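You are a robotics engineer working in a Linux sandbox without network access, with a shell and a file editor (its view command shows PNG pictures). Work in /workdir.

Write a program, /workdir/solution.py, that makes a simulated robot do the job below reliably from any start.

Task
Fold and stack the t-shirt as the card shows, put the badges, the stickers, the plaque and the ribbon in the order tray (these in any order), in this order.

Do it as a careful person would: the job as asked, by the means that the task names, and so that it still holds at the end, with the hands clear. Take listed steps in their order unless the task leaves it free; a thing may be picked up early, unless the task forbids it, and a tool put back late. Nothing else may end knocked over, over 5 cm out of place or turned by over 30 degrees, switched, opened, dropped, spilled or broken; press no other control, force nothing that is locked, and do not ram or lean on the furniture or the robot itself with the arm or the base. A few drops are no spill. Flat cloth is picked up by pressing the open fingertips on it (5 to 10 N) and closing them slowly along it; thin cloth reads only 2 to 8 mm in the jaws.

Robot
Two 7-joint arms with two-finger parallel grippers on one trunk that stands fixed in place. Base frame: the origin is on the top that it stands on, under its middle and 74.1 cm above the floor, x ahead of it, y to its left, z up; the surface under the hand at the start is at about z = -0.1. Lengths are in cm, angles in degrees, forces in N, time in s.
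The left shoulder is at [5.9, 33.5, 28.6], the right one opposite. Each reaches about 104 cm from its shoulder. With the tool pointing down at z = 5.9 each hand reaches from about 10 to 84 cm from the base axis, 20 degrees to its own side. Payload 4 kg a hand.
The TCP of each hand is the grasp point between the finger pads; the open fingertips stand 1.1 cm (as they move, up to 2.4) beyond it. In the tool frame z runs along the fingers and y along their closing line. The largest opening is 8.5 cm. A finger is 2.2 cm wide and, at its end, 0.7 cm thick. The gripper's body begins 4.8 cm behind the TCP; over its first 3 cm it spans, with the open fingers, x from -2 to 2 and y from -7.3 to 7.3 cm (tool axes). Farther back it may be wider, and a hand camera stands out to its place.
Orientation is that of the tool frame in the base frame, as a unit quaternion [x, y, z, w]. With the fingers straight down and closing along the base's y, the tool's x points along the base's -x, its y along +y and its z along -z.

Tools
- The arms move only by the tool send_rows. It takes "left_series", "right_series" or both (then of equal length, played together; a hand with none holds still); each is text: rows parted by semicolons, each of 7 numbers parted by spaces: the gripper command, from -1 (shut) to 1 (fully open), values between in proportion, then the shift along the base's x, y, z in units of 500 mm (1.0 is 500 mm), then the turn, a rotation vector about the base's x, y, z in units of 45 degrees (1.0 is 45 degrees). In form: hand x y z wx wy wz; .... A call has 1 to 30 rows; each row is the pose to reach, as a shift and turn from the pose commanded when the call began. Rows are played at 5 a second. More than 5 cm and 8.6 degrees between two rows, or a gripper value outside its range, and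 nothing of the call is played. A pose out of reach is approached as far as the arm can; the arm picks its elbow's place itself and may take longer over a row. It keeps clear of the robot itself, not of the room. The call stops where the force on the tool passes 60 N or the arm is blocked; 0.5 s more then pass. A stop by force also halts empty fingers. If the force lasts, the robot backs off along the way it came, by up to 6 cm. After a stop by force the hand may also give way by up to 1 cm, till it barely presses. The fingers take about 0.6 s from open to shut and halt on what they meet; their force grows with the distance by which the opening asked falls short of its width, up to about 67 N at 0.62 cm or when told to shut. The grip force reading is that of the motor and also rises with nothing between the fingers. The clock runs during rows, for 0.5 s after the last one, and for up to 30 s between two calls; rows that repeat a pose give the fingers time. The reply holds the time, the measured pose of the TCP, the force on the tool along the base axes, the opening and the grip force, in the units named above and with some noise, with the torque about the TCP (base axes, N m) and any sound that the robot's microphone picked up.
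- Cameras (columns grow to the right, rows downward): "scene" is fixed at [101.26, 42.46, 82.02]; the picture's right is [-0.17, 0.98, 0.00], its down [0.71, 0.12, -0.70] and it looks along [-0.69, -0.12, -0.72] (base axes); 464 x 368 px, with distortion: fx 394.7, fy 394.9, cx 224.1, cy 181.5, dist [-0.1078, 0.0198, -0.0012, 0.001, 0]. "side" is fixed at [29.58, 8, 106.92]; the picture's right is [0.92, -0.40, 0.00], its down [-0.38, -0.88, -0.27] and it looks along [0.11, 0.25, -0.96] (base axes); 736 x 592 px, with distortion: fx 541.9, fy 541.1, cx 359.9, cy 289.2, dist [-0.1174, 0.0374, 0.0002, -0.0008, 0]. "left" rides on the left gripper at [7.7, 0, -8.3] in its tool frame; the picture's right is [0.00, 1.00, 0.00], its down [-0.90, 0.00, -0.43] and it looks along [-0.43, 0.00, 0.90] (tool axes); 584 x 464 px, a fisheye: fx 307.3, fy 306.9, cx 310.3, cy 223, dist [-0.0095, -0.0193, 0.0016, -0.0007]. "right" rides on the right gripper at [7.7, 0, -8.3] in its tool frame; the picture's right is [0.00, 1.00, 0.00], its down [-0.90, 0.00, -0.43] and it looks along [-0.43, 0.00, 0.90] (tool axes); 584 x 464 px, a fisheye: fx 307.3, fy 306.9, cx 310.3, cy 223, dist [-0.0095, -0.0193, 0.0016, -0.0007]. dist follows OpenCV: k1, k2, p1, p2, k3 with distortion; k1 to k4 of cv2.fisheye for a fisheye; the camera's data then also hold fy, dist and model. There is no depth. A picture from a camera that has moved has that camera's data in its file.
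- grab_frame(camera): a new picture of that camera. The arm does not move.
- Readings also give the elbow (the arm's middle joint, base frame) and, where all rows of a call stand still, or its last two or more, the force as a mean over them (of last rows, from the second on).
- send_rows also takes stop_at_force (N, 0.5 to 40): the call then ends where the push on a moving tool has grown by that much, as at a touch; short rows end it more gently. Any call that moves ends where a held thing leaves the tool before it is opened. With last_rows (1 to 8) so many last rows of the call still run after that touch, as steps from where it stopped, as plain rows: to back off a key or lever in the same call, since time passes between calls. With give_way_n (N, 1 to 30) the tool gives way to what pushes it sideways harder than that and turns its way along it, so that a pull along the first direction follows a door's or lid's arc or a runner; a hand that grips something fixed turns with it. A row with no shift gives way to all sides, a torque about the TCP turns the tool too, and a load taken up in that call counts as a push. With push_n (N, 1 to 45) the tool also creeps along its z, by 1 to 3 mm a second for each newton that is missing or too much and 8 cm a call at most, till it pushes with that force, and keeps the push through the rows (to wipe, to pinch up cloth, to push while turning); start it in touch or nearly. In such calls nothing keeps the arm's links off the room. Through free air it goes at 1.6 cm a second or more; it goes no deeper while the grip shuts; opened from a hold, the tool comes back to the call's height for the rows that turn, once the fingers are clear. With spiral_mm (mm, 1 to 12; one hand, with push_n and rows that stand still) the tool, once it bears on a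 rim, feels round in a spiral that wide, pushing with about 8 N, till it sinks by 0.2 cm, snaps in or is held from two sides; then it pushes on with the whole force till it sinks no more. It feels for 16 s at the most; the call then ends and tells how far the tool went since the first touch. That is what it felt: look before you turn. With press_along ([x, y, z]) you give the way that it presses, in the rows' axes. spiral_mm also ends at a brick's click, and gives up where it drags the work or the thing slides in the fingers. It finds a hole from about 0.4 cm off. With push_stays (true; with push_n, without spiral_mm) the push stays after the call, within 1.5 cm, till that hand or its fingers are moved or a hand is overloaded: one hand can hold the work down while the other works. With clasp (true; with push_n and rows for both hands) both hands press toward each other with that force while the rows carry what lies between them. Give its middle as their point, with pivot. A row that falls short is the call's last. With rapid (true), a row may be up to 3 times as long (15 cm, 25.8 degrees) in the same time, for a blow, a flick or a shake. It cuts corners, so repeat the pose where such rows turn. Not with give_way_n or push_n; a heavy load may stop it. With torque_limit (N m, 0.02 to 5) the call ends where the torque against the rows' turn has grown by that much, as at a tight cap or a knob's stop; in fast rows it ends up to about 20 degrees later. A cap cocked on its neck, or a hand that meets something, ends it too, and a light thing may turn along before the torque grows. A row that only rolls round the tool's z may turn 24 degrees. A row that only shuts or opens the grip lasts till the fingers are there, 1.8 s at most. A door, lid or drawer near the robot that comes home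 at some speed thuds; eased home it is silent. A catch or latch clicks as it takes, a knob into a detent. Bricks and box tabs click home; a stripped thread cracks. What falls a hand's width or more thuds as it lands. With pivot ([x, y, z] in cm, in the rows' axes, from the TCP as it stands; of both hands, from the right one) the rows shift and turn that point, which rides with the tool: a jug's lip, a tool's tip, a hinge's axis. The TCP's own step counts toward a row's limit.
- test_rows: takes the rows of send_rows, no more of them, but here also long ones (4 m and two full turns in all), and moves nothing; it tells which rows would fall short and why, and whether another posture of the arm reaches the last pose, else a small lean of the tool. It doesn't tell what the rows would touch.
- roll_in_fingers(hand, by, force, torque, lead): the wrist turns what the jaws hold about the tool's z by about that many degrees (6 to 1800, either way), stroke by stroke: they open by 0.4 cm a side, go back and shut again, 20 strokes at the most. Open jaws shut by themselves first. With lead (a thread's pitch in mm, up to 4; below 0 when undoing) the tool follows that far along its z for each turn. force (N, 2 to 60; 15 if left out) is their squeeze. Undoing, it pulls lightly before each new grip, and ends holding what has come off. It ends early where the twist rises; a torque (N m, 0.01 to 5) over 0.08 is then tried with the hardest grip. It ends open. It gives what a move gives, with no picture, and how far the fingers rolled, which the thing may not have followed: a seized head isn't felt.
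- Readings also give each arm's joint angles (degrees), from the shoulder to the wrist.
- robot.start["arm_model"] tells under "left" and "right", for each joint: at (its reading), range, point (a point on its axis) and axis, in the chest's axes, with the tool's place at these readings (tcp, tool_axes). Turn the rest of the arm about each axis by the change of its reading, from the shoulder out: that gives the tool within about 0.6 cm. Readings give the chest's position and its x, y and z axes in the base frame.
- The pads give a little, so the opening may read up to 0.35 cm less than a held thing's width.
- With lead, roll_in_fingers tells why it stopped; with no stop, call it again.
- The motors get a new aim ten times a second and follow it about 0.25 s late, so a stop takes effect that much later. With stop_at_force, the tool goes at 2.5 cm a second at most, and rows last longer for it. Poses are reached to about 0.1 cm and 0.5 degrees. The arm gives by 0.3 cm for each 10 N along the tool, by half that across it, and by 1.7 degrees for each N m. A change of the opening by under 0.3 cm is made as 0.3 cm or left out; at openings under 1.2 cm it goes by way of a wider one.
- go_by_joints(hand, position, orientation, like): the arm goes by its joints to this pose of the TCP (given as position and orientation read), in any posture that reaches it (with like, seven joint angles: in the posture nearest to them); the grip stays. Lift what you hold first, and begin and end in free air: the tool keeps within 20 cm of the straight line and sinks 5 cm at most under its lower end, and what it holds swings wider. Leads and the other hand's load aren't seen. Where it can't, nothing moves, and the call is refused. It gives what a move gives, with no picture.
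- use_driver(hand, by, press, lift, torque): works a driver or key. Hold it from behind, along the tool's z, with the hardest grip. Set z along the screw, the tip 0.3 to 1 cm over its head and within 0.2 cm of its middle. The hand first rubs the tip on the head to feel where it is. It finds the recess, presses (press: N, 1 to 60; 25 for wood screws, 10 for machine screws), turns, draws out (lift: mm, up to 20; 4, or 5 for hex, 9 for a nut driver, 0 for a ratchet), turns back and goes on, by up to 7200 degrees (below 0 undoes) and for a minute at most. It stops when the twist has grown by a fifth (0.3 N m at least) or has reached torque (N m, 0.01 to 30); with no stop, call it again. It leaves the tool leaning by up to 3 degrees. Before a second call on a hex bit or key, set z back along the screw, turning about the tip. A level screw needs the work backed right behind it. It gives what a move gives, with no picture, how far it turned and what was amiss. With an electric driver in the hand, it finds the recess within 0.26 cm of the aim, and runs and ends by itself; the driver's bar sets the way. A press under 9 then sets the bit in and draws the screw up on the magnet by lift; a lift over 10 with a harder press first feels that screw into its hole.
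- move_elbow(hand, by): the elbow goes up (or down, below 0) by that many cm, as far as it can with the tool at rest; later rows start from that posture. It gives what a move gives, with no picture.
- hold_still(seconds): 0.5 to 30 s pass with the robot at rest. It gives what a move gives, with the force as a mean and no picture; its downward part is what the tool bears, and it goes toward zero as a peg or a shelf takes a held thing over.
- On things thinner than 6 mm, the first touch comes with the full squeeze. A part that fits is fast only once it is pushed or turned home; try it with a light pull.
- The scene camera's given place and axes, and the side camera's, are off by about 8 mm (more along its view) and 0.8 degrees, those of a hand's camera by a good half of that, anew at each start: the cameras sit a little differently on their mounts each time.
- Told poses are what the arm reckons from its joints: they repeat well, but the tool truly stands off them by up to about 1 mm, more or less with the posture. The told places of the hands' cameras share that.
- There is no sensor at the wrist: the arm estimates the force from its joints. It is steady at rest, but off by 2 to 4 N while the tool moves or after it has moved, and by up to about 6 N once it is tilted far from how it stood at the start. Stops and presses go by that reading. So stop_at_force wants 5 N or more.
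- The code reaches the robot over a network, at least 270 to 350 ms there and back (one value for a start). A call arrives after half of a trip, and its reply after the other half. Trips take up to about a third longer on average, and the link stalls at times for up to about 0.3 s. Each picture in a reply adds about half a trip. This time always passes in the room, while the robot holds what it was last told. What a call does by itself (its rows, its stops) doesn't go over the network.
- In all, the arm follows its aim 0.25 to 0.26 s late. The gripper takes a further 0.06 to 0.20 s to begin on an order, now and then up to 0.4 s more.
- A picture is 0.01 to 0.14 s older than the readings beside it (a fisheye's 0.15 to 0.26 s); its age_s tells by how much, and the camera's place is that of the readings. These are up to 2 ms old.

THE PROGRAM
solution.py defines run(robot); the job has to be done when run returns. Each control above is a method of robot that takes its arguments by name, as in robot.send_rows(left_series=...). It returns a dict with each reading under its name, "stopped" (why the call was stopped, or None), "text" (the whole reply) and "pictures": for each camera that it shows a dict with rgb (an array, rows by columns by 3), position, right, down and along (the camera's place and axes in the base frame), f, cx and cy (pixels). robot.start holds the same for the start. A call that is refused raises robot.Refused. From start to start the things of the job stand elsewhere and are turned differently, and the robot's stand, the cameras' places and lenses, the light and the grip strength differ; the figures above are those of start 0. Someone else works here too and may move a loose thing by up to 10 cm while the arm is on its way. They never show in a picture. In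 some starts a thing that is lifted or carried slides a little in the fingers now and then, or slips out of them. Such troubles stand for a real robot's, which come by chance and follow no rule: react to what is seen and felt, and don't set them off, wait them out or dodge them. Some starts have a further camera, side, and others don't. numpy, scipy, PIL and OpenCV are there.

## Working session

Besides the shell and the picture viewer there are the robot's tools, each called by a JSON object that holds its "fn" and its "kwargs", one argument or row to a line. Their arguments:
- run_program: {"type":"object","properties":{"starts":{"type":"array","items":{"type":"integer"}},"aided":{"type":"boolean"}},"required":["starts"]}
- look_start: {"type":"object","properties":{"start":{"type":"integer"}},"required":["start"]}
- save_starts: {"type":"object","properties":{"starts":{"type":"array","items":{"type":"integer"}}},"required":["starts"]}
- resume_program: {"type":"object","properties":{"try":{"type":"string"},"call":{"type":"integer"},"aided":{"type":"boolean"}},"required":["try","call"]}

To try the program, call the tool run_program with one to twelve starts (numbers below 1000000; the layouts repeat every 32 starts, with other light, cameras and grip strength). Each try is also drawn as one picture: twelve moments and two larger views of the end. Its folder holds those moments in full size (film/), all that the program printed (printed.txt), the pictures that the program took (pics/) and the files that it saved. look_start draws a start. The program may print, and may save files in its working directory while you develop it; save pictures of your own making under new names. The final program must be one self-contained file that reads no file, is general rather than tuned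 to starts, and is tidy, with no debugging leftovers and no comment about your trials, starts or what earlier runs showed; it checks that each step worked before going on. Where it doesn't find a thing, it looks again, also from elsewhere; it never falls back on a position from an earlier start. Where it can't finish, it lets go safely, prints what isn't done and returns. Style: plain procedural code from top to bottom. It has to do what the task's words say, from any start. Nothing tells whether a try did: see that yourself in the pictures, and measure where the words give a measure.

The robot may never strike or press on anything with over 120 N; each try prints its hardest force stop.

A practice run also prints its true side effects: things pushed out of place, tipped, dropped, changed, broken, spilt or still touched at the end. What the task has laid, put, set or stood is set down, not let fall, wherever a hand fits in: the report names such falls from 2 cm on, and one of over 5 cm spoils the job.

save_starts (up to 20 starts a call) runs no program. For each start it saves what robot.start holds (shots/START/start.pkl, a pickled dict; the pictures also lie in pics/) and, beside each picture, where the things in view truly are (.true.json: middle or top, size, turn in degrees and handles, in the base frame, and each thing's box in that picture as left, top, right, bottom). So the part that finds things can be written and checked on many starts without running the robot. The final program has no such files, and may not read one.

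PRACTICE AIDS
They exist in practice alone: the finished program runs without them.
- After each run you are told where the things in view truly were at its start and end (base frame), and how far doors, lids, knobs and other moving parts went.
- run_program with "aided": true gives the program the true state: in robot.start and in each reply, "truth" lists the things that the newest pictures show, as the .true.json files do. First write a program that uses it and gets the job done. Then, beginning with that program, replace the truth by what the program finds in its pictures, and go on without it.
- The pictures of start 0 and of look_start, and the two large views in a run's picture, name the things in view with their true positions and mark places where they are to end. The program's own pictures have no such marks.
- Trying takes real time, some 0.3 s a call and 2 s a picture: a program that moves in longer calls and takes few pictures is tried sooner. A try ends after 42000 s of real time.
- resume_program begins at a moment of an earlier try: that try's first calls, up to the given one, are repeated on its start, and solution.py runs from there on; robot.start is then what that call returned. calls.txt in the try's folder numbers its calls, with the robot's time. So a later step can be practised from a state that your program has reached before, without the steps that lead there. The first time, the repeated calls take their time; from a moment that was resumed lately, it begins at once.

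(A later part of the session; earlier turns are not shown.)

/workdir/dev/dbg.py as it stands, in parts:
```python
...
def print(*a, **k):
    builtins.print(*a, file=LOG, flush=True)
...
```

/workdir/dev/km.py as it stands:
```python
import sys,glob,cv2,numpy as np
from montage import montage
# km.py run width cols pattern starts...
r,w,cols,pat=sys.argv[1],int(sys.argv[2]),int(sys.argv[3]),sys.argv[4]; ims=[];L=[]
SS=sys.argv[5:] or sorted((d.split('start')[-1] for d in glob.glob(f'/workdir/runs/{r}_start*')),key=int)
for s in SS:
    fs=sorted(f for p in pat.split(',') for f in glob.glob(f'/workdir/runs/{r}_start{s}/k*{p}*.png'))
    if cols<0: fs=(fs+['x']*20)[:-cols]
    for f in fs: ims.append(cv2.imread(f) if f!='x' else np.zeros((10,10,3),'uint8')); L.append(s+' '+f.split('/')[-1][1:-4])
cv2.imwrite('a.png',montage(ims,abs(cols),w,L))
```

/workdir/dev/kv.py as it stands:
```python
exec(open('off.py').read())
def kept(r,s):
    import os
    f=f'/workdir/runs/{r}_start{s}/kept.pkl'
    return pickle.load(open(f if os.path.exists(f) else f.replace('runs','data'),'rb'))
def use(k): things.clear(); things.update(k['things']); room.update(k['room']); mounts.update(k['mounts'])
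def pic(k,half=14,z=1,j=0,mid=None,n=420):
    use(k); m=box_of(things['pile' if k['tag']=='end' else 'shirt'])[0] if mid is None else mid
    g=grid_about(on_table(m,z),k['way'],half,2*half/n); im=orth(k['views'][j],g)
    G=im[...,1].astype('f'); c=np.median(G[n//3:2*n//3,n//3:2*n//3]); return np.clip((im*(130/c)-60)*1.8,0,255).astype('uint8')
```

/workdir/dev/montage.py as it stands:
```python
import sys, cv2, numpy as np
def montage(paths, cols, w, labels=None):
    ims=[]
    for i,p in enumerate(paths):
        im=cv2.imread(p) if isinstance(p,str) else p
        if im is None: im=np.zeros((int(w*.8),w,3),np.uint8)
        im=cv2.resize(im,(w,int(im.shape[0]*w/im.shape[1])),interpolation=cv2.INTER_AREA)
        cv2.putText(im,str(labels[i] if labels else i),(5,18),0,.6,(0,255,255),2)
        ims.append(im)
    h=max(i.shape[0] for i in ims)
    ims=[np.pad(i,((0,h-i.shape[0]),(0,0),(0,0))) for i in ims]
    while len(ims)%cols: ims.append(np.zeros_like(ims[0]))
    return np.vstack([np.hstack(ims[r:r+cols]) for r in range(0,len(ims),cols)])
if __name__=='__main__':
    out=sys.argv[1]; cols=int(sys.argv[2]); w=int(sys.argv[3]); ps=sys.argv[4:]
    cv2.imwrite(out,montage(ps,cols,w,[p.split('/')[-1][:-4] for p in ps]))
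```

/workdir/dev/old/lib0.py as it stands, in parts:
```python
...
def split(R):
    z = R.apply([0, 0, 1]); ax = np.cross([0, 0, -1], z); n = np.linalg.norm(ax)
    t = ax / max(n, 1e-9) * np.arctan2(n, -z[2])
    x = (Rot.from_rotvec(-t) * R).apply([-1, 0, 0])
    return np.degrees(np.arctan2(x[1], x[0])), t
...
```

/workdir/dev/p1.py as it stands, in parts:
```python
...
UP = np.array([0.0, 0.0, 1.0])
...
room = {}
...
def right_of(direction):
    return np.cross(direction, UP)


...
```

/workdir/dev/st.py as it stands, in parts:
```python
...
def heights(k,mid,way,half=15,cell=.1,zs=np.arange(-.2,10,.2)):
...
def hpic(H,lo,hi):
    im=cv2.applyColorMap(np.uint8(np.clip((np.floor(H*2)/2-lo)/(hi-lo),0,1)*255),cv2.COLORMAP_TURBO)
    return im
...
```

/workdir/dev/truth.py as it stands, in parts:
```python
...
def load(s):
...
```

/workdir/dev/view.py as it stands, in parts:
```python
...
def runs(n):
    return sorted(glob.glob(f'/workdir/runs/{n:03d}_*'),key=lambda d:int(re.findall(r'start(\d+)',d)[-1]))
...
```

View /workdir/dev/a.png

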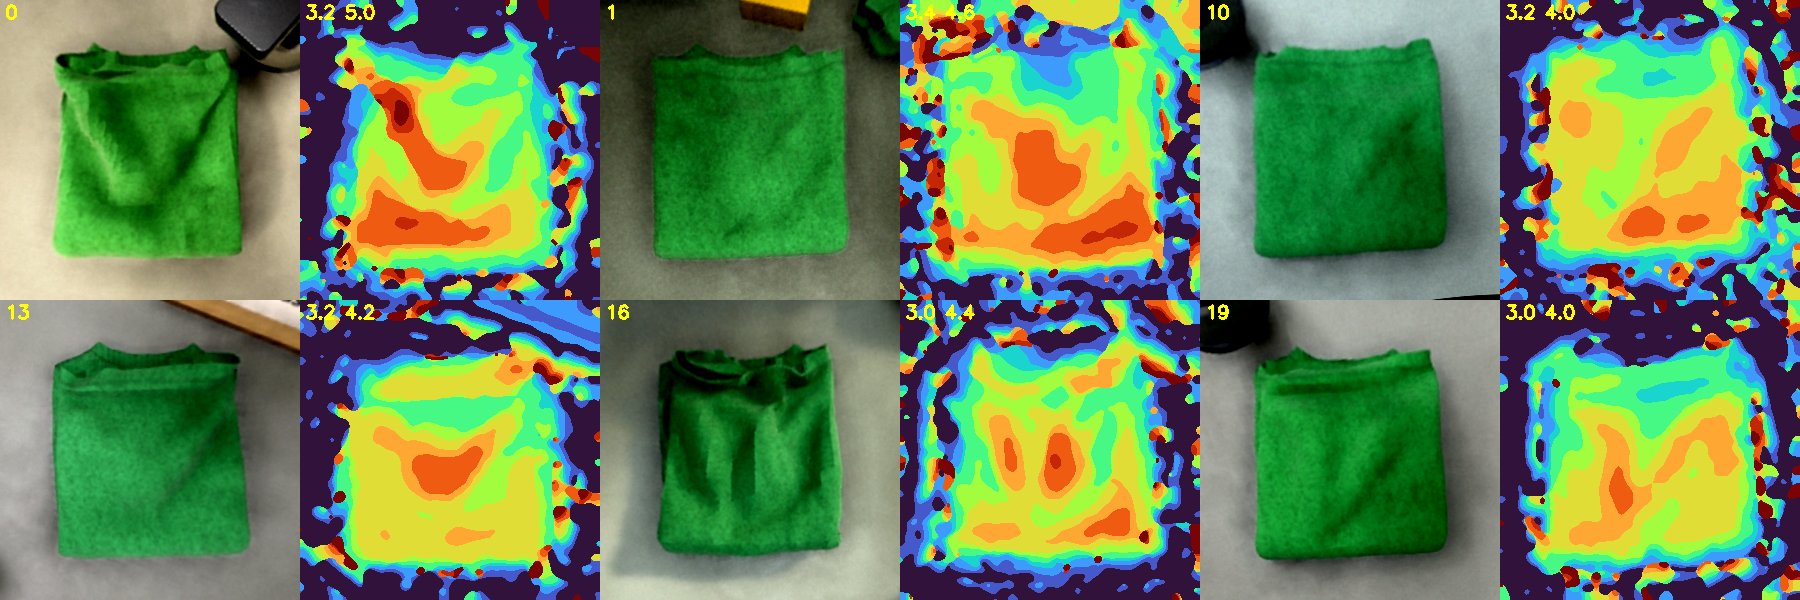

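{"fn": "run_program", "kwargs": {
  "starts": [0,26,13,4,1,2,14,16,10,19,20,8],
  "aided": true
}}

```text
start 0: the program ran to its end; ended at 465 s after 153 calls; force stops 0; side effects: none; picture: runs/021_start0/film.png
truly, at the start (base frame, cm): green t-shirt middle [19.3, 19.2, 3.1], its own corners (two of the hem, then the upper outer ends) [[25.7, 14.5, 0.1], [19.6, 18.5, 0.1], [21.8, 30.0, 0.0], [18.6, 9.8, 0.0]], the middle of its top edge [14.3, 26.3, 0.4], 21% lying open; badges middle [38.5, 32.8, 1.2], turned 133.0 degrees; order tray top [33.2, 52.4, 0.4], turned 56.0 degrees; stickers middle [63.5, 36.4, 1.7], turned 133.0 degrees; plaque middle [49.9, 39.4, 0.9], turned 130.0 degrees; ribbon middle [60.0, 41.8, 1.2], turned -51.0 degrees; folded green t-shirt middle [57.1, 21.8, 2.9]; order tray middle [33.2, 52.4, 1.5], turned 56.0 degrees; folded green t-shirt middle [56.2, 21.8, 0.9]
truly, at the end (base frame, cm): green t-shirt middle [60.8, 21.6, 5.7], its own corners (two of the hem, then the upper outer ends) [[46.9, 25.9, 5.9], [52.7, 29.2, 5.4], [61.2, 19.3, 5.1], [62.9, 20.0, 6.8]], the middle of its top edge [63.5, 27.7, 7.0], 28% lying open; badges middle [38.5, 32.8, 1.2], turned 133.0 degrees; order tray top [33.2, 52.4, 0.4], turned 56.0 degrees; stickers middle [63.5, 36.4, 1.7], turned 133.0 degrees; plaque middle [49.9, 39.4, 0.9], turned 130.0 degrees; ribbon middle [60.0, 41.8, 1.2], turned -51.0 degrees; folded green t-shirt middle [57.0, 21.9, 2.8]; folded green t-shirt middle [56.2, 21.8, 0.9]

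start 26: the program ran to its end; ended at 493 s after 172 calls; force stops 0; side effects: none; picture: runs/021_start26/film.png
truly, at the start (base frame, cm): green t-shirt middle [24.1, 11.9, 2.5], its own corners (two of the hem, then the upper outer ends) [[28.8, 5.5, -0.6], [24.1, 11.2, -0.6], [29.6, 21.5, -0.6], [20.6, 3.1, -0.6]], the middle of its top edge [21.4, 20.2, -0.2], 20% lying open; badges middle [39.6, 33.4, 0.8], turned 136.0 degrees; order tray top [33.4, 53.3, -0.3], turned 25.0 degrees; stickers middle [42.5, 39.6, 0.9], turned 59.0 degrees; plaque middle [50.0, 45.6, 0.3], turned 140.0 degrees; ribbon middle [54.1, 52.8, 0.6], turned 60.0 degrees; order tray middle [33.4, 53.3, 0.7], turned 25.0 degrees; folded green t-shirt middle [59.1, 30.0, 2.3]; folded green t-shirt middle [58.3, 29.9, 0.3]
truly, at the end (base frame, cm): green t-shirt middle [33.8, 17.7, 0.6], its own corners (two of the hem, then the upper outer ends) [[44.4, 20.6, -0.2], [40.4, 26.0, -0.2], [36.4, 16.0, 1.2], [34.0, 17.3, 0.3]], the middle of its top edge [42.5, 23.5, -0.5], 27% lying open; badges middle [39.4, 34.8, 0.8], turned 163.0 degrees; order tray top [33.4, 53.3, -0.3], turned 25.0 degrees; stickers middle [42.5, 39.6, 0.9], turned 59.0 degrees; plaque middle [50.0, 45.6, 0.3], turned 140.0 degrees; ribbon middle [54.1, 52.8, 0.6], turned 60.0 degrees; folded green t-shirt middle [59.1, 30.0, 2.3]; folded green t-shirt middle [58.3, 29.9, 0.3]; order tray middle [33.4, 53.3, 0.7], turned 25.0 degrees

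start 13: the program ran to its end; ended at 425 s after 148 calls; force stops 0; side effects: none; picture: runs/021_start13/film.png
truly, at the start (base frame, cm): green t-shirt middle [20.7, -1.1, 2.8], its own corners (two of the hem, then the upper outer ends) [[16.3, -7.7, -0.2], [20.0, -1.4, -0.2], [31.6, -3.1, -0.2], [11.3, -0.9, -0.2]], the middle of its top edge [27.6, 4.2, 0.2], 20% lying open; badges middle [38.2, -28.9, 1.1], turned 48.0 degrees; order tray top [59.6, -29.9, 0.1], turned -42.0 degrees; stickers middle [42.5, -36.8, 1.3], turned -50.0 degrees; plaque middle [49.9, -40.8, 0.7], turned 39.0 degrees; ribbon middle [54.2, -45.9, 1.1], turned 102.0 degrees; folded green t-shirt middle [29.9, -47.2, 2.7]; folded green t-shirt middle [29.8, -46.3, 0.7]; order tray middle [59.6, -29.9, 1.1], turned -42.0 degrees
truly, at the end (base frame, cm): green t-shirt middle [28.0, -48.0, 4.9], its own corners (two of the hem, then the upper outer ends) [[32.9, -37.5, 5.4], [37.3, -41.7, 6.1], [25.3, -43.2, 5.2], [31.7, -49.4, 5.0]], the middle of its top edge [34.7, -41.3, 5.6], 27% lying open; badges middle [38.2, -28.9, 1.1], turned 48.0 degrees; order tray top [59.6, -29.9, 0.1], turned -42.0 degrees; stickers middle [42.5, -36.8, 1.3], turned -50.0 degrees; plaque middle [49.9, -40.8, 0.7], turned 39.0 degrees; ribbon middle [54.2, -45.9, 1.1], turned 102.0 degrees; folded green t-shirt middle [29.9, -47.1, 2.6]; folded green t-shirt middle [29.8, -46.3, 0.6]

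start 4: the program ran to its end; ended at 532 s after 192 calls; force stops 0; side effects: none; picture: runs/021_start4/film.png
truly, at the start (base frame, cm): green t-shirt middle [25.9, -9.2, 3.0], its own corners (two of the hem, then the upper outer ends) [[19.2, -13.4, 0.0], [25.2, -9.2, 0.0], [35.0, -15.5, -0.1], [17.4, -5.1, -0.1]], the middle of its top edge [34.4, -7.2, 0.3], 20% lying open; badges middle [39.7, -28.0, 1.2], turned 68.0 degrees; order tray top [55.4, -17.9, 0.2], turned -34.0 degrees; stickers middle [47.0, -34.1, 1.5], turned -37.0 degrees; plaque middle [56.1, -37.3, 0.8], turned -30.0 degrees; ribbon middle [53.3, -51.1, 1.1], turned 151.0 degrees; folded green t-shirt middle [36.1, -48.9, 2.8]; folded green t-shirt middle [35.9, -48.0, 0.8]; order tray middle [55.4, -17.9, 1.3], turned -34.0 degrees
truly, at the end (base frame, cm): green t-shirt middle [34.4, -50.5, 5.0], its own corners (two of the hem, then the upper outer ends) [[38.6, -41.1, 5.0], [44.0, -45.2, 6.3], [32.5, -51.2, 5.0], [30.6, -49.6, 5.7]], the middle of its top edge [39.8, -42.8, 5.2], 28% lying open; badges middle [39.7, -28.0, 1.2], turned 68.0 degrees; order tray top [56.4, -19.1, 0.2], turned -37.0 degrees; stickers middle [47.0, -34.1, 1.5], turned -37.0 degrees; plaque middle [56.1, -37.3, 0.8], turned -30.0 degrees; ribbon middle [53.3, -51.1, 1.1], turned 151.0 degrees; folded green t-shirt middle [36.1, -48.8, 2.7]; folded green t-shirt middle [35.9, -48.0, 0.8]; order tray middle [56.4, -19.1, 1.3], turned -37.0 degrees

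start 1: the program ran to its end; ended at 303 s after 102 calls; force stops 0; side effects: none; picture: runs/021_start1/film.png
truly, at the start (base frame, cm): green t-shirt middle [29.1, -14.9, 3.2], its own corners (two of the hem, then the upper outer ends) [[26.0, -22.2, 0.1], [28.5, -15.4, 0.1], [40.1, -14.8, 0.1], [19.8, -16.5, 0.1]], the middle of its top edge [34.8, -8.4, 0.5], 21% lying open; badges middle [42.7, -36.7, 1.5], turned 37.0 degrees; order tray top [61.4, -33.7, 0.4], turned -43.0 degrees; stickers middle [48.5, -40.5, 1.7], turned -39.0 degrees; plaque middle [52.6, -46.8, 1.1], turned 67.0 degrees; ribbon middle [59.6, -53.2, 1.3], turned -172.0 degrees; folded green t-shirt middle [33.5, -53.8, 3.0]; folded green t-shirt middle [33.3, -53.0, 1.0]; order tray middle [61.4, -33.7, 1.5], turned -43.0 degrees
truly, at the end (base frame, cm): green t-shirt middle [26.2, -17.5, 0.8], its own corners (two of the hem, then the upper outer ends) [[8.6, -4.5, 1.6], [11.5, 0.0, 1.0], [32.3, -23.5, 2.5], [36.1, -23.7, 1.2]], the middle of its top edge [40.7, -30.8, 0.2], 51% lying open; badges middle [42.7, -36.7, 1.5], turned 37.0 degrees; order tray top [61.4, -33.7, 0.4], turned -43.0 degrees; stickers middle [48.5, -40.5, 1.7], turned -39.0 degrees; plaque middle [52.6, -46.8, 1.1], turned 67.0 degrees; ribbon middle [59.6, -53.2, 1.3], turned -172.0 degrees

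start 2: the program ran to its end; ended at 429 s after 148 calls; force stops 0; side effects: none; picture: runs/021_start2/film.png
truly, at the start (base frame, cm): green t-shirt middle [28.9, -10.1, 2.8], its own corners (two of the hem, then the upper outer ends) [[22.2, -14.3, -0.2], [28.1, -10.1, -0.2], [38.0, -16.4, -0.3], [20.4, -6.0, -0.3]], the middle of its top edge [37.3, -8.1, 0.1], 21% lying open; badges middle [42.1, -34.4, 1.1], turned 48.0 degrees; order tray top [61.6, -28.7, 0.0], turned -43.0 degrees; stickers middle [48.3, -39.1, 1.3], turned -83.0 degrees; plaque middle [51.3, -47.1, 0.6], turned 42.0 degrees; ribbon middle [55.8, -53.7, 0.9], turned 13.0 degrees; folded green t-shirt middle [32.6, -54.6, 2.6]; folded green t-shirt middle [32.5, -53.7, 0.6]
truly, at the end (base frame, cm): green t-shirt middle [31.5, -55.6, 4.9], its own corners (two of the hem, then the upper outer ends) [[36.8, -45.7, 5.3], [40.5, -50.0, 5.6], [30.6, -56.2, 4.1], [28.5, -55.6, 5.2]], the middle of its top edge [38.5, -49.4, 5.3], 27% lying open; badges middle [42.1, -34.4, 1.1], turned 48.0 degrees; order tray top [61.6, -28.7, 0.0], turned -43.0 degrees; stickers middle [48.3, -39.1, 1.3], turned -83.0 degrees; plaque middle [51.3, -47.1, 0.6], turned 42.0 degrees; ribbon middle [55.8, -53.7, 0.9], turned 13.0 degrees; folded green t-shirt middle [32.6, -54.6, 2.5]; folded green t-shirt middle [32.5, -53.7, 0.6]

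start 14: the program ran to its end; ended at 437 s after 168 calls; force stops 0; side effects: none; picture: runs/021_start14/film.png
truly, at the start (base frame, cm): green t-shirt middle [26.5, -11.5, 3.1], its own corners (two of the hem, then the upper outer ends) [[20.1, -16.2, 0.1], [25.7, -11.5, 0.1], [36.0, -17.1, 0.1], [17.7, -8.0, 0.1]], the middle of its top edge [34.8, -8.8, 0.5], 21% lying open; badges middle [40.8, -38.3, 1.3], turned 35.0 degrees; order tray top [57.0, -26.9, 0.4], turned -49.0 degrees; stickers middle [51.8, -43.7, 1.6], turned -27.0 degrees; plaque middle [54.4, -52.8, 1.0], turned 60.0 degrees; ribbon middle [48.1, -64.6, 1.4], turned -158.0 degrees; folded green t-shirt middle [31.5, -53.8, 3.0]; folded green t-shirt middle [31.4, -53.0, 1.0]; order tray middle [57.0, -26.9, 1.5], turned -49.0 degrees
truly, at the end (base frame, cm): green t-shirt middle [23.4, -16.8, 0.7], its own corners (two of the hem, then the upper outer ends) [[3.4, -7.2, 1.7], [6.7, -2.5, 1.6], [29.5, -22.8, 1.5], [32.8, -20.0, 1.2]], the middle of its top edge [40.1, -27.5, 0.1], 53% lying open; badges middle [40.8, -38.3, 1.3], turned 35.0 degrees; order tray top [57.0, -26.9, 0.4], turned -49.0 degrees; stickers middle [51.8, -43.7, 1.6], turned -27.0 degrees; plaque middle [54.4, -52.8, 1.0], turned 60.0 degrees; ribbon middle [48.1, -64.6, 1.4], turned -158.0 degrees

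start 16: the program ran to its end; ended at 475 s after 166 calls; force stops 0; side effects: none; picture: runs/021_start16/film.png
truly, at the start (base frame, cm): green t-shirt middle [34.4, -19.9, 3.0], its own corners (two of the hem, then the upper outer ends) [[28.9, -25.7, -0.1], [33.6, -20.1, -0.1], [44.7, -23.6, -0.1], [25.1, -18.1, -0.1]], the middle of its top edge [42.0, -15.8, 0.3], 21% lying open; badges middle [44.7, -41.9, 1.2], turned 38.0 degrees; order tray top [63.7, -36.2, 0.2], turned -16.0 degrees; stickers middle [50.9, -46.0, 1.4], turned -49.0 degrees; plaque middle [54.7, -52.5, 0.8], turned 34.0 degrees; ribbon middle [57.9, -60.0, 1.2], turned 59.0 degrees; folded green t-shirt middle [35.6, -59.1, 2.8]; folded green t-shirt middle [35.6, -58.3, 0.8]
truly, at the end (base frame, cm): green t-shirt middle [34.4, -60.4, 5.1], its own corners (two of the hem, then the upper outer ends) [[39.9, -48.7, 6.6], [42.4, -53.7, 5.0], [36.7, -60.6, 5.5], [30.0, -61.8, 5.4]], the middle of its top edge [41.7, -52.5, 5.9], 25% lying open; badges middle [44.7, -41.9, 1.2], turned 38.0 degrees; order tray top [63.7, -36.2, 0.2], turned -16.0 degrees; stickers middle [50.9, -46.0, 1.4], turned -49.0 degrees; plaque middle [54.7, -52.5, 0.8], turned 34.0 degrees; ribbon middle [57.9, -60.0, 1.2], turned 59.0 degrees; folded green t-shirt middle [35.6, -59.2, 2.7]; folded green t-shirt middle [35.6, -58.3, 0.7]

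start 10: the program ran to its end; ended at 393 s after 141 calls; force stops 0; side effects: none; picture: runs/021_start10/film.png
truly, at the start (base frame, cm): green t-shirt middle [33.6, -21.6, 3.1], its own corners (two of the hem, then the upper outer ends) [[26.0, -24.1, 0.1], [32.8, -21.4, 0.1], [40.8, -29.9, 0.1], [26.3, -15.6, 0.1]], the middle of its top edge [42.3, -21.7, 0.5], 21% lying open; badges middle [47.3, -40.9, 1.3], turned 47.0 degrees; order tray top [62.3, -36.1, 0.3], turned -44.0 degrees; stickers middle [47.5, -49.6, 1.4], turned 131.0 degrees; plaque middle [59.5, -55.6, 1.0], turned -49.0 degrees; ribbon middle [49.9, -70.9, 1.3], turned -81.0 degrees; folded green t-shirt middle [36.8, -63.1, 2.9]; folded green t-shirt middle [36.8, -62.2, 0.9]; order tray middle [62.3, -36.1, 1.3], turned -44.0 degrees
truly, at the end (base frame, cm): green t-shirt middle [36.1, -63.8, 5.3], its own corners (two of the hem, then the upper outer ends) [[41.5, -52.7, 5.6], [44.9, -58.6, 5.7], [33.9, -62.6, 5.6], [38.3, -66.1, 5.1]], the middle of its top edge [43.5, -57.4, 5.6], 28% lying open; badges middle [47.3, -40.9, 1.3], turned 47.0 degrees; order tray top [62.3, -36.1, 0.3], turned -44.0 degrees; stickers middle [47.5, -49.6, 1.4], turned 131.0 degrees; plaque middle [59.5, -55.6, 1.0], turned -49.0 degrees; ribbon middle [49.9, -70.9, 1.3], turned -81.0 degrees; folded green t-shirt middle [36.8, -63.0, 2.8]; folded green t-shirt middle [36.8, -62.2, 0.9]

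start 19: the program ran to its end; ended at 424 s after 144 calls; force stops 0; side effects: none; picture: runs/021_start19/film.png
truly, at the start (base frame, cm): green t-shirt middle [38.0, -21.8, 2.4], its own corners (two of the hem, then the upper outer ends) [[32.9, -27.9, -0.6], [37.2, -22.0, -0.6], [48.6, -24.9, -0.7], [28.6, -20.5, -0.7]], the middle of its top edge [45.4, -17.2, -0.3], 21% lying open; badges middle [49.9, -41.2, 0.6], turned 39.0 degrees; order tray top [70.9, -35.2, -0.4], turned -75.0 degrees; stickers middle [54.5, -49.3, 0.8], turned -33.0 degrees; plaque middle [62.6, -54.4, 0.3], turned 25.0 degrees; ribbon middle [57.3, -71.5, 0.4], turned -105.0 degrees; folded green t-shirt middle [44.2, -62.7, 2.2]; folded green t-shirt middle [44.1, -61.8, 0.2]
truly, at the end (base frame, cm): green t-shirt middle [42.6, -64.0, 4.4], its own corners (two of the hem, then the upper outer ends) [[47.3, -52.3, 4.3], [52.2, -58.0, 4.6], [41.1, -63.7, 3.7], [41.9, -65.2, 5.5]], the middle of its top edge [49.8, -57.1, 4.4], 27% lying open; badges middle [49.9, -41.2, 0.6], turned 39.0 degrees; order tray top [70.9, -35.2, -0.4], turned -75.0 degrees; stickers middle [54.5, -49.3, 0.8], turned -33.0 degrees; plaque middle [62.6, -54.4, 0.3], turned 25.0 degrees; ribbon middle [57.3, -71.5, 0.4], turned -105.0 degrees; folded green t-shirt middle [44.2, -62.7, 2.1]; folded green t-shirt middle [44.1, -61.8, 0.2]

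start 20: the program ran to its end; ended at 450 s after 155 calls; force stops 0; side effects: none; picture: runs/021_start20/film.png
truly, at the start (base frame, cm): green t-shirt middle [32.0, -17.9, 2.7], its own corners (two of the hem, then the upper outer ends) [[25.9, -22.9, -0.4], [31.2, -18.0, -0.4], [41.8, -23.0, -0.4], [23.0, -14.9, -0.4]], the middle of its top edge [40.1, -14.8, 0.0], 21% lying open; badges middle [45.6, -35.7, 0.9], turned 42.0 degrees; order tray top [59.0, -27.1, -0.1], turned -35.0 degrees; stickers middle [51.5, -39.9, 1.0], turned -39.0 degrees; plaque middle [57.8, -46.5, 0.5], turned 44.0 degrees; ribbon middle [65.4, -52.1, 0.7], turned 51.0 degrees; folded green t-shirt middle [41.5, -56.8, 2.5]; folded green t-shirt middle [41.4, -55.9, 0.5]; order tray middle [59.0, -27.1, 1.0], turned -35.0 degrees
truly, at the end (base frame, cm): green t-shirt middle [25.9, -11.0, 0.8], its own corners (two of the hem, then the upper outer ends) [[26.5, -22.2, 0.5], [32.0, -20.0, 0.0], [24.7, -11.5, 1.8], [26.0, -10.4, 0.4]], the middle of its top edge [29.4, -21.0, -0.3], 27% lying open; badges middle [45.6, -35.7, 0.9], turned 42.0 degrees; order tray top [59.0, -27.1, -0.1], turned -35.0 degrees; stickers middle [51.5, -39.9, 1.0], turned -39.0 degrees; plaque middle [57.8, -46.5, 0.5], turned 44.0 degrees; ribbon middle [65.4, -52.1, 0.7], turned 51.0 degrees

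start 8: the program ran to its end; ended at 342 s after 117 calls; force stops 0; side effects: none; picture: runs/021_start8/film.png
truly, at the start (base frame, cm): green t-shirt middle [32.3, -27.6, 2.9], its own corners (two of the hem, then the upper outer ends) [[27.0, -33.5, -0.1], [31.6, -27.8, -0.1], [42.7, -31.2, -0.2], [23.0, -26.0, -0.2]], the middle of its top edge [39.9, -23.4, 0.2], 21% lying open; badges middle [44.9, -44.6, 1.1], turned 49.0 degrees; order tray top [63.1, -39.7, 0.1], turned -49.0 degrees; stickers middle [54.4, -52.1, 1.4], turned -47.0 degrees; plaque middle [60.0, -57.9, 0.8], turned 62.0 degrees; ribbon middle [50.3, -73.7, 1.0], turned -45.0 degrees; folded green t-shirt middle [36.4, -62.3, 2.7]; folded green t-shirt middle [36.4, -61.4, 0.7]
truly, at the end (base frame, cm): green t-shirt middle [34.0, -29.7, 1.2], its own corners (two of the hem, then the upper outer ends) [[39.0, -38.7, 0.6], [42.7, -35.0, 0.4], [32.6, -31.2, 1.5], [37.9, -29.5, 1.3]], the middle of its top edge [41.9, -37.5, 0.0], 26% lying open; badges middle [44.9, -44.6, 1.1], turned 49.0 degrees; order tray top [63.1, -39.7, 0.1], turned -49.0 degrees; stickers middle [54.4, -52.1, 1.4], turned -47.0 degrees; plaque middle [60.0, -57.9, 0.8], turned 62.0 degrees; ribbon middle [50.3, -73.7, 1.0], turned -45.0 degrees; folded green t-shirt middle [36.4, -62.3, 2.7]; folded green t-shirt middle [36.4, -61.4, 0.7]; order tray middle [63.1, -39.7, 1.3], turned -49.0 degrees
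```

```bash
cd /workdir; cat > dev/sv.sh <<'E'
# save a run's data, list its troubles
cd /workdir; for d in runs/$1_start*; do b=$(basename $d); mkdir -p data/$b; cp $d/kept.pkl $d/log.txt $d/calls.txt data/$b/ 2>/dev/null; done
grep -H -B1 -A1 -E 'TROUBLE|Traceback' runs/$1_start*/log.txt | sed 's/runs.....start//; s/.log.txt//' | cut -c1-230
E
bash dev/sv.sh 021; for s in 0 13 4 2 16 10 19; do echo == $s $(head -1 runs/021_start$s/log.txt); sed -n '/^packet/,$p' runs/021_start$s/log.txt | grep -E 'packet|stroke|pinched|ready' | cut -c1-200; done; cd dev; python km.py 021 300 6 hem,end 0 13 4 2 16 10 19 20 8
```

```text
1-stroke cost 68.7 {'left': 1, 'right': 0} [14. 11. 10. 23. 17. 18. 19. 18. 16. 15.] [12. 22. 22.  3.  9.  7.  5.  9. 10. 11.]
1:[1608s t=303.1] TROUBLE the arms cannot reach there l: [17.9 23.2 41.6] Fz0.9 w3.47 r: [ 28.4 -12.   38. ] Fz1.1 w3.47 
1-[ 36.8 -25.   -0.6 100.1  -0.6 100.  -41. ] [ 25.2  -0.7 -15.8  89.5  -1.6  91.  -69.7] []
--
14-     go left 0 by 17 in 2.4 s, off 3.0
14:[1750s t=436.1] TROUBLE it found no way there; nothing moved l: [ -6.9 -18.9  72. ] Fz-0.8 w3.55 r: [ 7.8  0.7 14. ] Fz1.5 w3.48 
14-[ 91.2   4.7   0.3  44.8 -21.3  78.7 -15.5] [ 70.8  16.4 -15.2 118.2   0.9  46.1 -29.3] []
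--
20-     go left 1 by 3 in 1.5 s, off 0.3
20:[2158s t=449.3] TROUBLE it found no way there; nothing moved l: [ 14.7 -17.   21.2] Fz-1.9 w6.52 r: [ 26.  -11.3  24.5] Fz-0.5 w6.52 
20-[80.7 26.   3.1 86.3 -3.9 62.3 52.1] [  43.6    0.9   -1.3  113.1   -2.1   65.8 -105.6] []
--
26-[2073s t=490.7] pinched l: [36.3 27.3  0.7] Fz-2.4 w0.0 r: [43.1 15.5  0.8] Fz0.5 w0.43 
26:[2094s t=492.8] TROUBLE missed l: [38.  28.3 13.3] Fz-1.5 w6.55 r: [44.8 16.5 13.3] Fz0.5 w6.55 
26-[   4.    13.7    5.4  123.8  -14.4   42.4 -107.5] [43.4 47.5 -9.5 63.4 -0.5 64.8 72.4] []
--
8-stroke cost 27.8 {'left': 0, 'right': 1} [21. 24. 28. 13. 18. 33. 69. 66. 51. 47. 46. 43. 47.] [ 1. 17. 22.  9.  7.  2.  8.  6. 22. 41. 44. 41. 32.]
8:[1971s t=341.8] TROUBLE the arms cannot reach there l: [ 34.2 -29.3  24.6] Fz-2.3 w5.01 r: [ 33.5 -68.   21.5] Fz-0.6 w5.04 
8-[ 70.4  51.3  18.3  34.3 -15.3  88.3 -86.2] [-51.3  22.1   1.1  91.9  -0.6  66.1  41.3] []
== 0 (5.2, 6.5, 45, 3, 1.6, 0.3, (0.38, 0.58), 0)
packet [24.8  7.  -0.1] -57.94334689810279 22.39216435550706 19.417083097252473
stroke cost 1.7 {'left': 1, 'right': 0} [ 8. 13. 20. 16. 10. 15. 19. 18. 21. 26. 29. 27. 26.] [10.  7. 17.  7.  9. 10. 15. 11. 25. 43. 44. 38. 35.]
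[2049s t=429.5] pinched l: [39.7 -3.9  1.4] Fz-0.5 w0.44 r: [ 28.2 -11.2   1.4] Fz0.3 w0.44 
[2200s t=436.2] ready l: [71.5 16.8 25.5] Fz0.0 w0.41 r: [61.8  7.1 25.6] Fz0.9 w0.41 
== 13 (5.2, 6.5, 45, 3, 1.6, 0.0, (0.38, 0.58), 0)
packet [23.1 -5.5 -0.3] 68.0635602097014 21.51752941521566 19.51764980763737
stroke cost 4.8 {'left': 0, 'right': 1} [ 8.  9. 14. 16. 14. 20. 46. 48. 47. 53. 54. 52. 49.] [ 8. 11. 21. 10. 20.  3. 18. 19. 22. 36. 39. 36. 29.]
[1979s t=388.0] pinched l: [35.5  7.1  1. ] Fz0.2 w0.67 r: [22.9 12.2  1.3] Fz-0.6 w0.77 
[2200s t=397.9] ready l: [ 15.4 -52.3  25. ] Fz2.0 w0.67 r: [ 25.2 -61.6  24.5] Fz-0.3 w0.67 
== 4 (4.5, 5.5, 45, 3, 1.2, 0.3, (0.38, 0.58), 0)
packet [21.7 -8.  -0.2] 58.74045500598874 21.888009228248055 20.18080739597856
stroke cost 6.1 {'left': 0, 'right': 1} [ 9.  9. 15. 16. 16. 22. 52. 51. 47. 52. 53. 52. 48.] [ 8. 10. 21. 10. 21.  3. 21. 20. 23. 36. 38. 35. 28.]
[2056s t=491.3] pinched l: [36.5  3.3  1.3] Fz2.3 w0.37 r: [24.8 10.4  1.4] Fz0.4 w0.41 
[2291s t=501.9] ready l: [ 22.1 -55.8  26.4] Fz2.5 w0.31 r: [ 33.  -63.9  25.7] Fz0.3 w0.37 
== 2 (5.2, 6.5, 60, 3, 1.6, 0.3, (0.38, 0.58), 0)
packet [24.4 -3.4 -0.4] -72.88293384102833 21.785658242567287 19.531160717930465
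stroke cost 1.4 {'left': 0, 'right': 1} [ 4.  6. 17.  8.  2. 16. 52. 50. 41. 46. 45. 47. 43.] [ 6.  6. 17.  7.  8.  0.  8. 11. 28. 54. 55. 51. 43.]
[2013s t=388.1] pinched l: [ 22.8 -21.2   1. ] Fz1.2 w0.47 r: [ 35.8 -17.1   1. ] Fz0.0 w0.74 
[2233s t=397.8] ready l: [ 17.7 -59.2  25. ] Fz-0.9 w0.43 r: [ 27.3 -68.9  24.6] Fz1.3 w0.7 
== 16 (4.5, 5.5, 60, 3, 2.2, 0.0, (0.38, 0.58), 0)
packet [21.7 -2.5 -0.2] -76.89872969071155 22.516839341188152 18.664683519208104
stroke cost 2.0 {'left': 0, 'right': 1} [ 8.  8. 18.  5.  1. 19. 62. 58. 47. 48. 47. 46. 47.] [ 2.  9. 18.  7.  8.  1.  8.  8. 29. 55. 58. 53. 43.]
[2085s t=429.9] pinched l: [ 19.2 -21.5   1.2] Fz0.0 w0.31 r: [ 32.4 -18.5   1.2] Fz2.9 w0.67 
[2270s t=439.9] ready l: [ 20.7 -63.4  26.7] Fz-3.6 w0.28 r: [ 30.  -73.3  26.1] Fz1.8 w0.64 
== 10 (5.2, 6.5, 45, 3, 1.6, 0.3, (0.47, 0.44), 0)
packet [22.5 -3.8 -0.1] -79.57378168906052 22.24301604918919 19.522676975504126
stroke cost 3.1 {'left': 0, 'right': 1} [ 8.  9. 19.  5.  1. 21. 69. 65. 52. 48. 47. 44. 49.] [ 4.  9. 19.  6.  8.  2.  9. 10. 21. 41. 44. 41. 32.]
[1918s t=352.8] pinched l: [ 18.9 -21.7   1.4] Fz1.9 w0.59 r: [ 32.3 -19.3   1.4] Fz1.4 w0.73 
[2132s t=362.1] ready l: [ 21.8 -66.5  25.8] Fz-1.5 w0.53 r: [ 30.2 -77.   25.3] Fz0.2 w0.73 
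== 19 (4.5, 5.5, 45, 3, 1.6, 0.3, (0.38, 0.58), 0)
packet [25.2 -4.  -0.8] -77.30300658335364 22.040902093888086 19.416502991684233
stroke cost 3.8 {'left': 0, 'right': 1} [ 3.  7. 17.  7.  1. 22. 73. 70. 56. 52. 51. 48. 52.] [ 5.  7. 17.  7.  8.  2.  9.  7. 22. 41. 43. 40. 31.]
[2092s t=384.2] pinched l: [ 22.4 -22.5   0.5] Fz0.3 w0.53 r: [ 35.6 -19.6   0.6] Fz0.6 w0.72 
[2265s t=393.3] ready l: [ 29.4 -67.6  25.2] Fz-0.2 w0.47 r: [ 38.9 -77.2  25.1] Fz-0.1 w0.68 
```

View /workdir/dev/a.png

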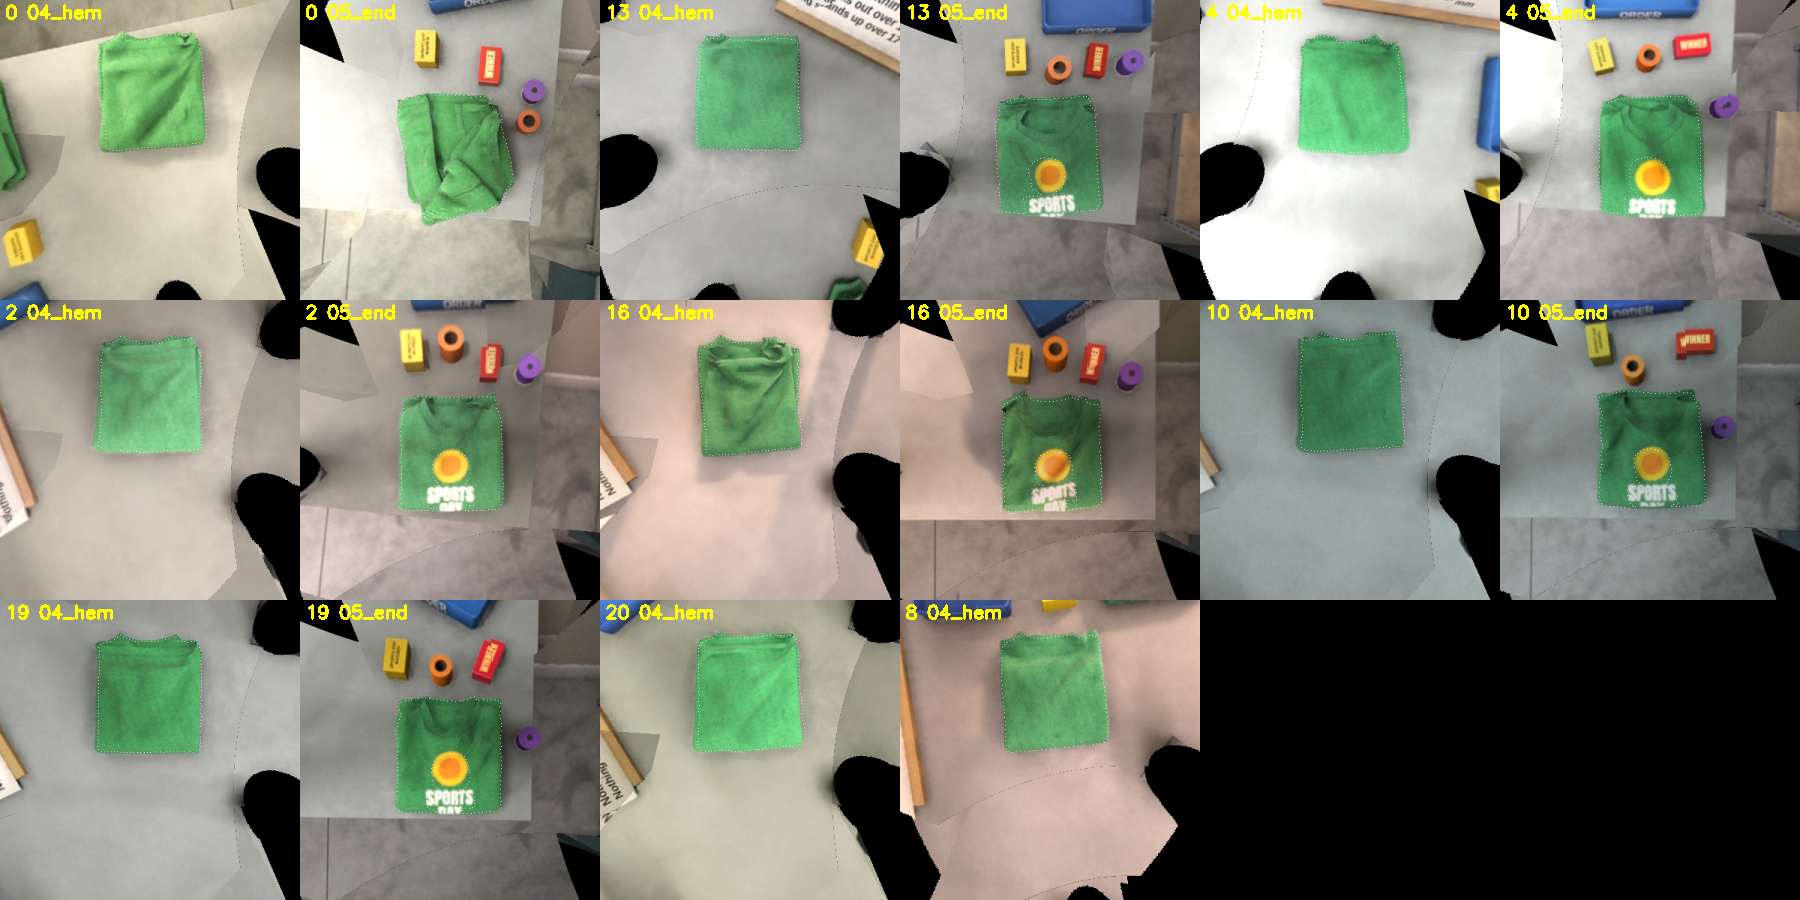

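```bash
cd /workdir/dev; cat > ev.py <<'E'
# ev.py run [starts]: close-ups + height maps of the finished stack, with the pile's outline; truth in the pile's frame
__name__='x'; exec(open('st.py').read()); import re,ast
r=sys.argv[1]; SS=sys.argv[2:] or sorted((d.split('start')[-1] for d in glob.glob(f'/workdir/runs/{r}_start*')),key=int); ims=[];L=[]
for s in SS:
    try: k=[k for k in kept(r,s) if k['tag']=='end'][-1]
    except Exception: continue
    f=k['way']; fold=k['at']+11*f; A=np.array([f,right_of(f),UP]); use(k)
    pile=kept(r,s)[0]['things']['pile']
    H,im=heights(k,fold+11*f,f,half=14,zs=np.arange(2,10,.2))
    im=cv2.resize(im,(420,420),interpolation=cv2.INTER_CUBIC); c=np.median(im[140:280,120:150,1]); im=np.clip((im*(130/c)-50)*1.6,0,255).astype('uint8')
    for p in ((pile-fold)@A.T)[::3]: cv2.circle(im,(int((p[1]+14)*15),int((25-p[0])*15)),0,(255,0,255),-1)
    c=H[50:240,60:220]; ims+=[im,hpic(H,4,9)]; L+=[s,'%.1f %.1f'%(np.median(c),np.percentile(c,99.5))]
    m=re.findall(r"\] end.*\n\s+truth (.*)",open(f'/workdir/runs/{r}_start{s}/log.txt').read())
    if m:
        t=ast.literal_eval(m[-1]); P=load(int(s)%32)[1].get('pileT')
        fm=lambda pts:' '.join('(%.1f,%.1f)'%tuple(p[:2]) for p in (np.array(pts)-fold)@A.T)
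        print(s,'corners',fm(t['corners']),'neck',fm([t['neck']]),'hem',fm(t['own_corners'][:2]),'top %.1f'%(t['top_z']-room['table']),'| pile',P and fm(P['corners']),P and '%.1f'%(P['top_z']-room['table']))
cv2.imwrite('a.png',montage(ims,6,310,L))
E
python ev.py 021 13 4 2 16 10 19
```

```text
13 corners (-0.1,-9.5) (0.3,9.1) (21.5,6.7) (20.1,-9.2) neck (18.3,-0.4) hem (19.8,-4.3) (19.8,1.8) top 7.9 | pile (-0.5,-6.6) (-0.6,7.4) (19.5,9.6) (19.6,-9.0) 4.1
4 corners (-0.3,-9.4) (-0.7,9.3) (20.4,7.9) (19.9,-8.9) neck (17.9,-0.4) hem (18.6,-2.4) (18.5,4.4) top 7.5 | pile (-0.5,-6.5) (-0.5,7.3) (19.7,9.6) (19.7,-8.9) 4.1
2 corners (0.1,-9.1) (0.5,9.7) (21.1,8.4) (20.7,-8.4) neck (18.7,0.7) hem (20.1,-3.2) (19.7,2.5) top 7.6 | pile (-0.5,-6.6) (-0.5,7.3) (19.6,9.6) (19.6,-9.0) 4.1
16 corners (0.1,-8.2) (0.6,9.3) (19.5,8.8) (18.5,-8.4) neck (19.7,-0.5) hem (21.0,-4.5) (19.4,0.9) top 7.9 | pile (-0.6,-6.7) (-0.7,7.2) (19.4,9.7) (19.6,-8.9) 4.1
10 corners (0.8,-9.0) (1.3,9.8) (21.3,7.4) (21.2,-9.3) neck (19.6,-0.0) hem (21.1,-4.9) (19.9,1.8) top 7.8 | pile (-0.4,-6.8) (-0.6,7.0) (19.4,9.5) (19.7,-9.0) 4.1
19 corners (-0.3,-9.3) (-0.2,9.2) (20.1,9.4) (19.9,-9.7) neck (18.9,0.3) hem (20.5,-4.9) (20.0,2.6) top 7.5 | pile (-0.4,-6.4) (-0.4,7.5) (19.8,9.6) (19.7,-9.0) 4.1
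```

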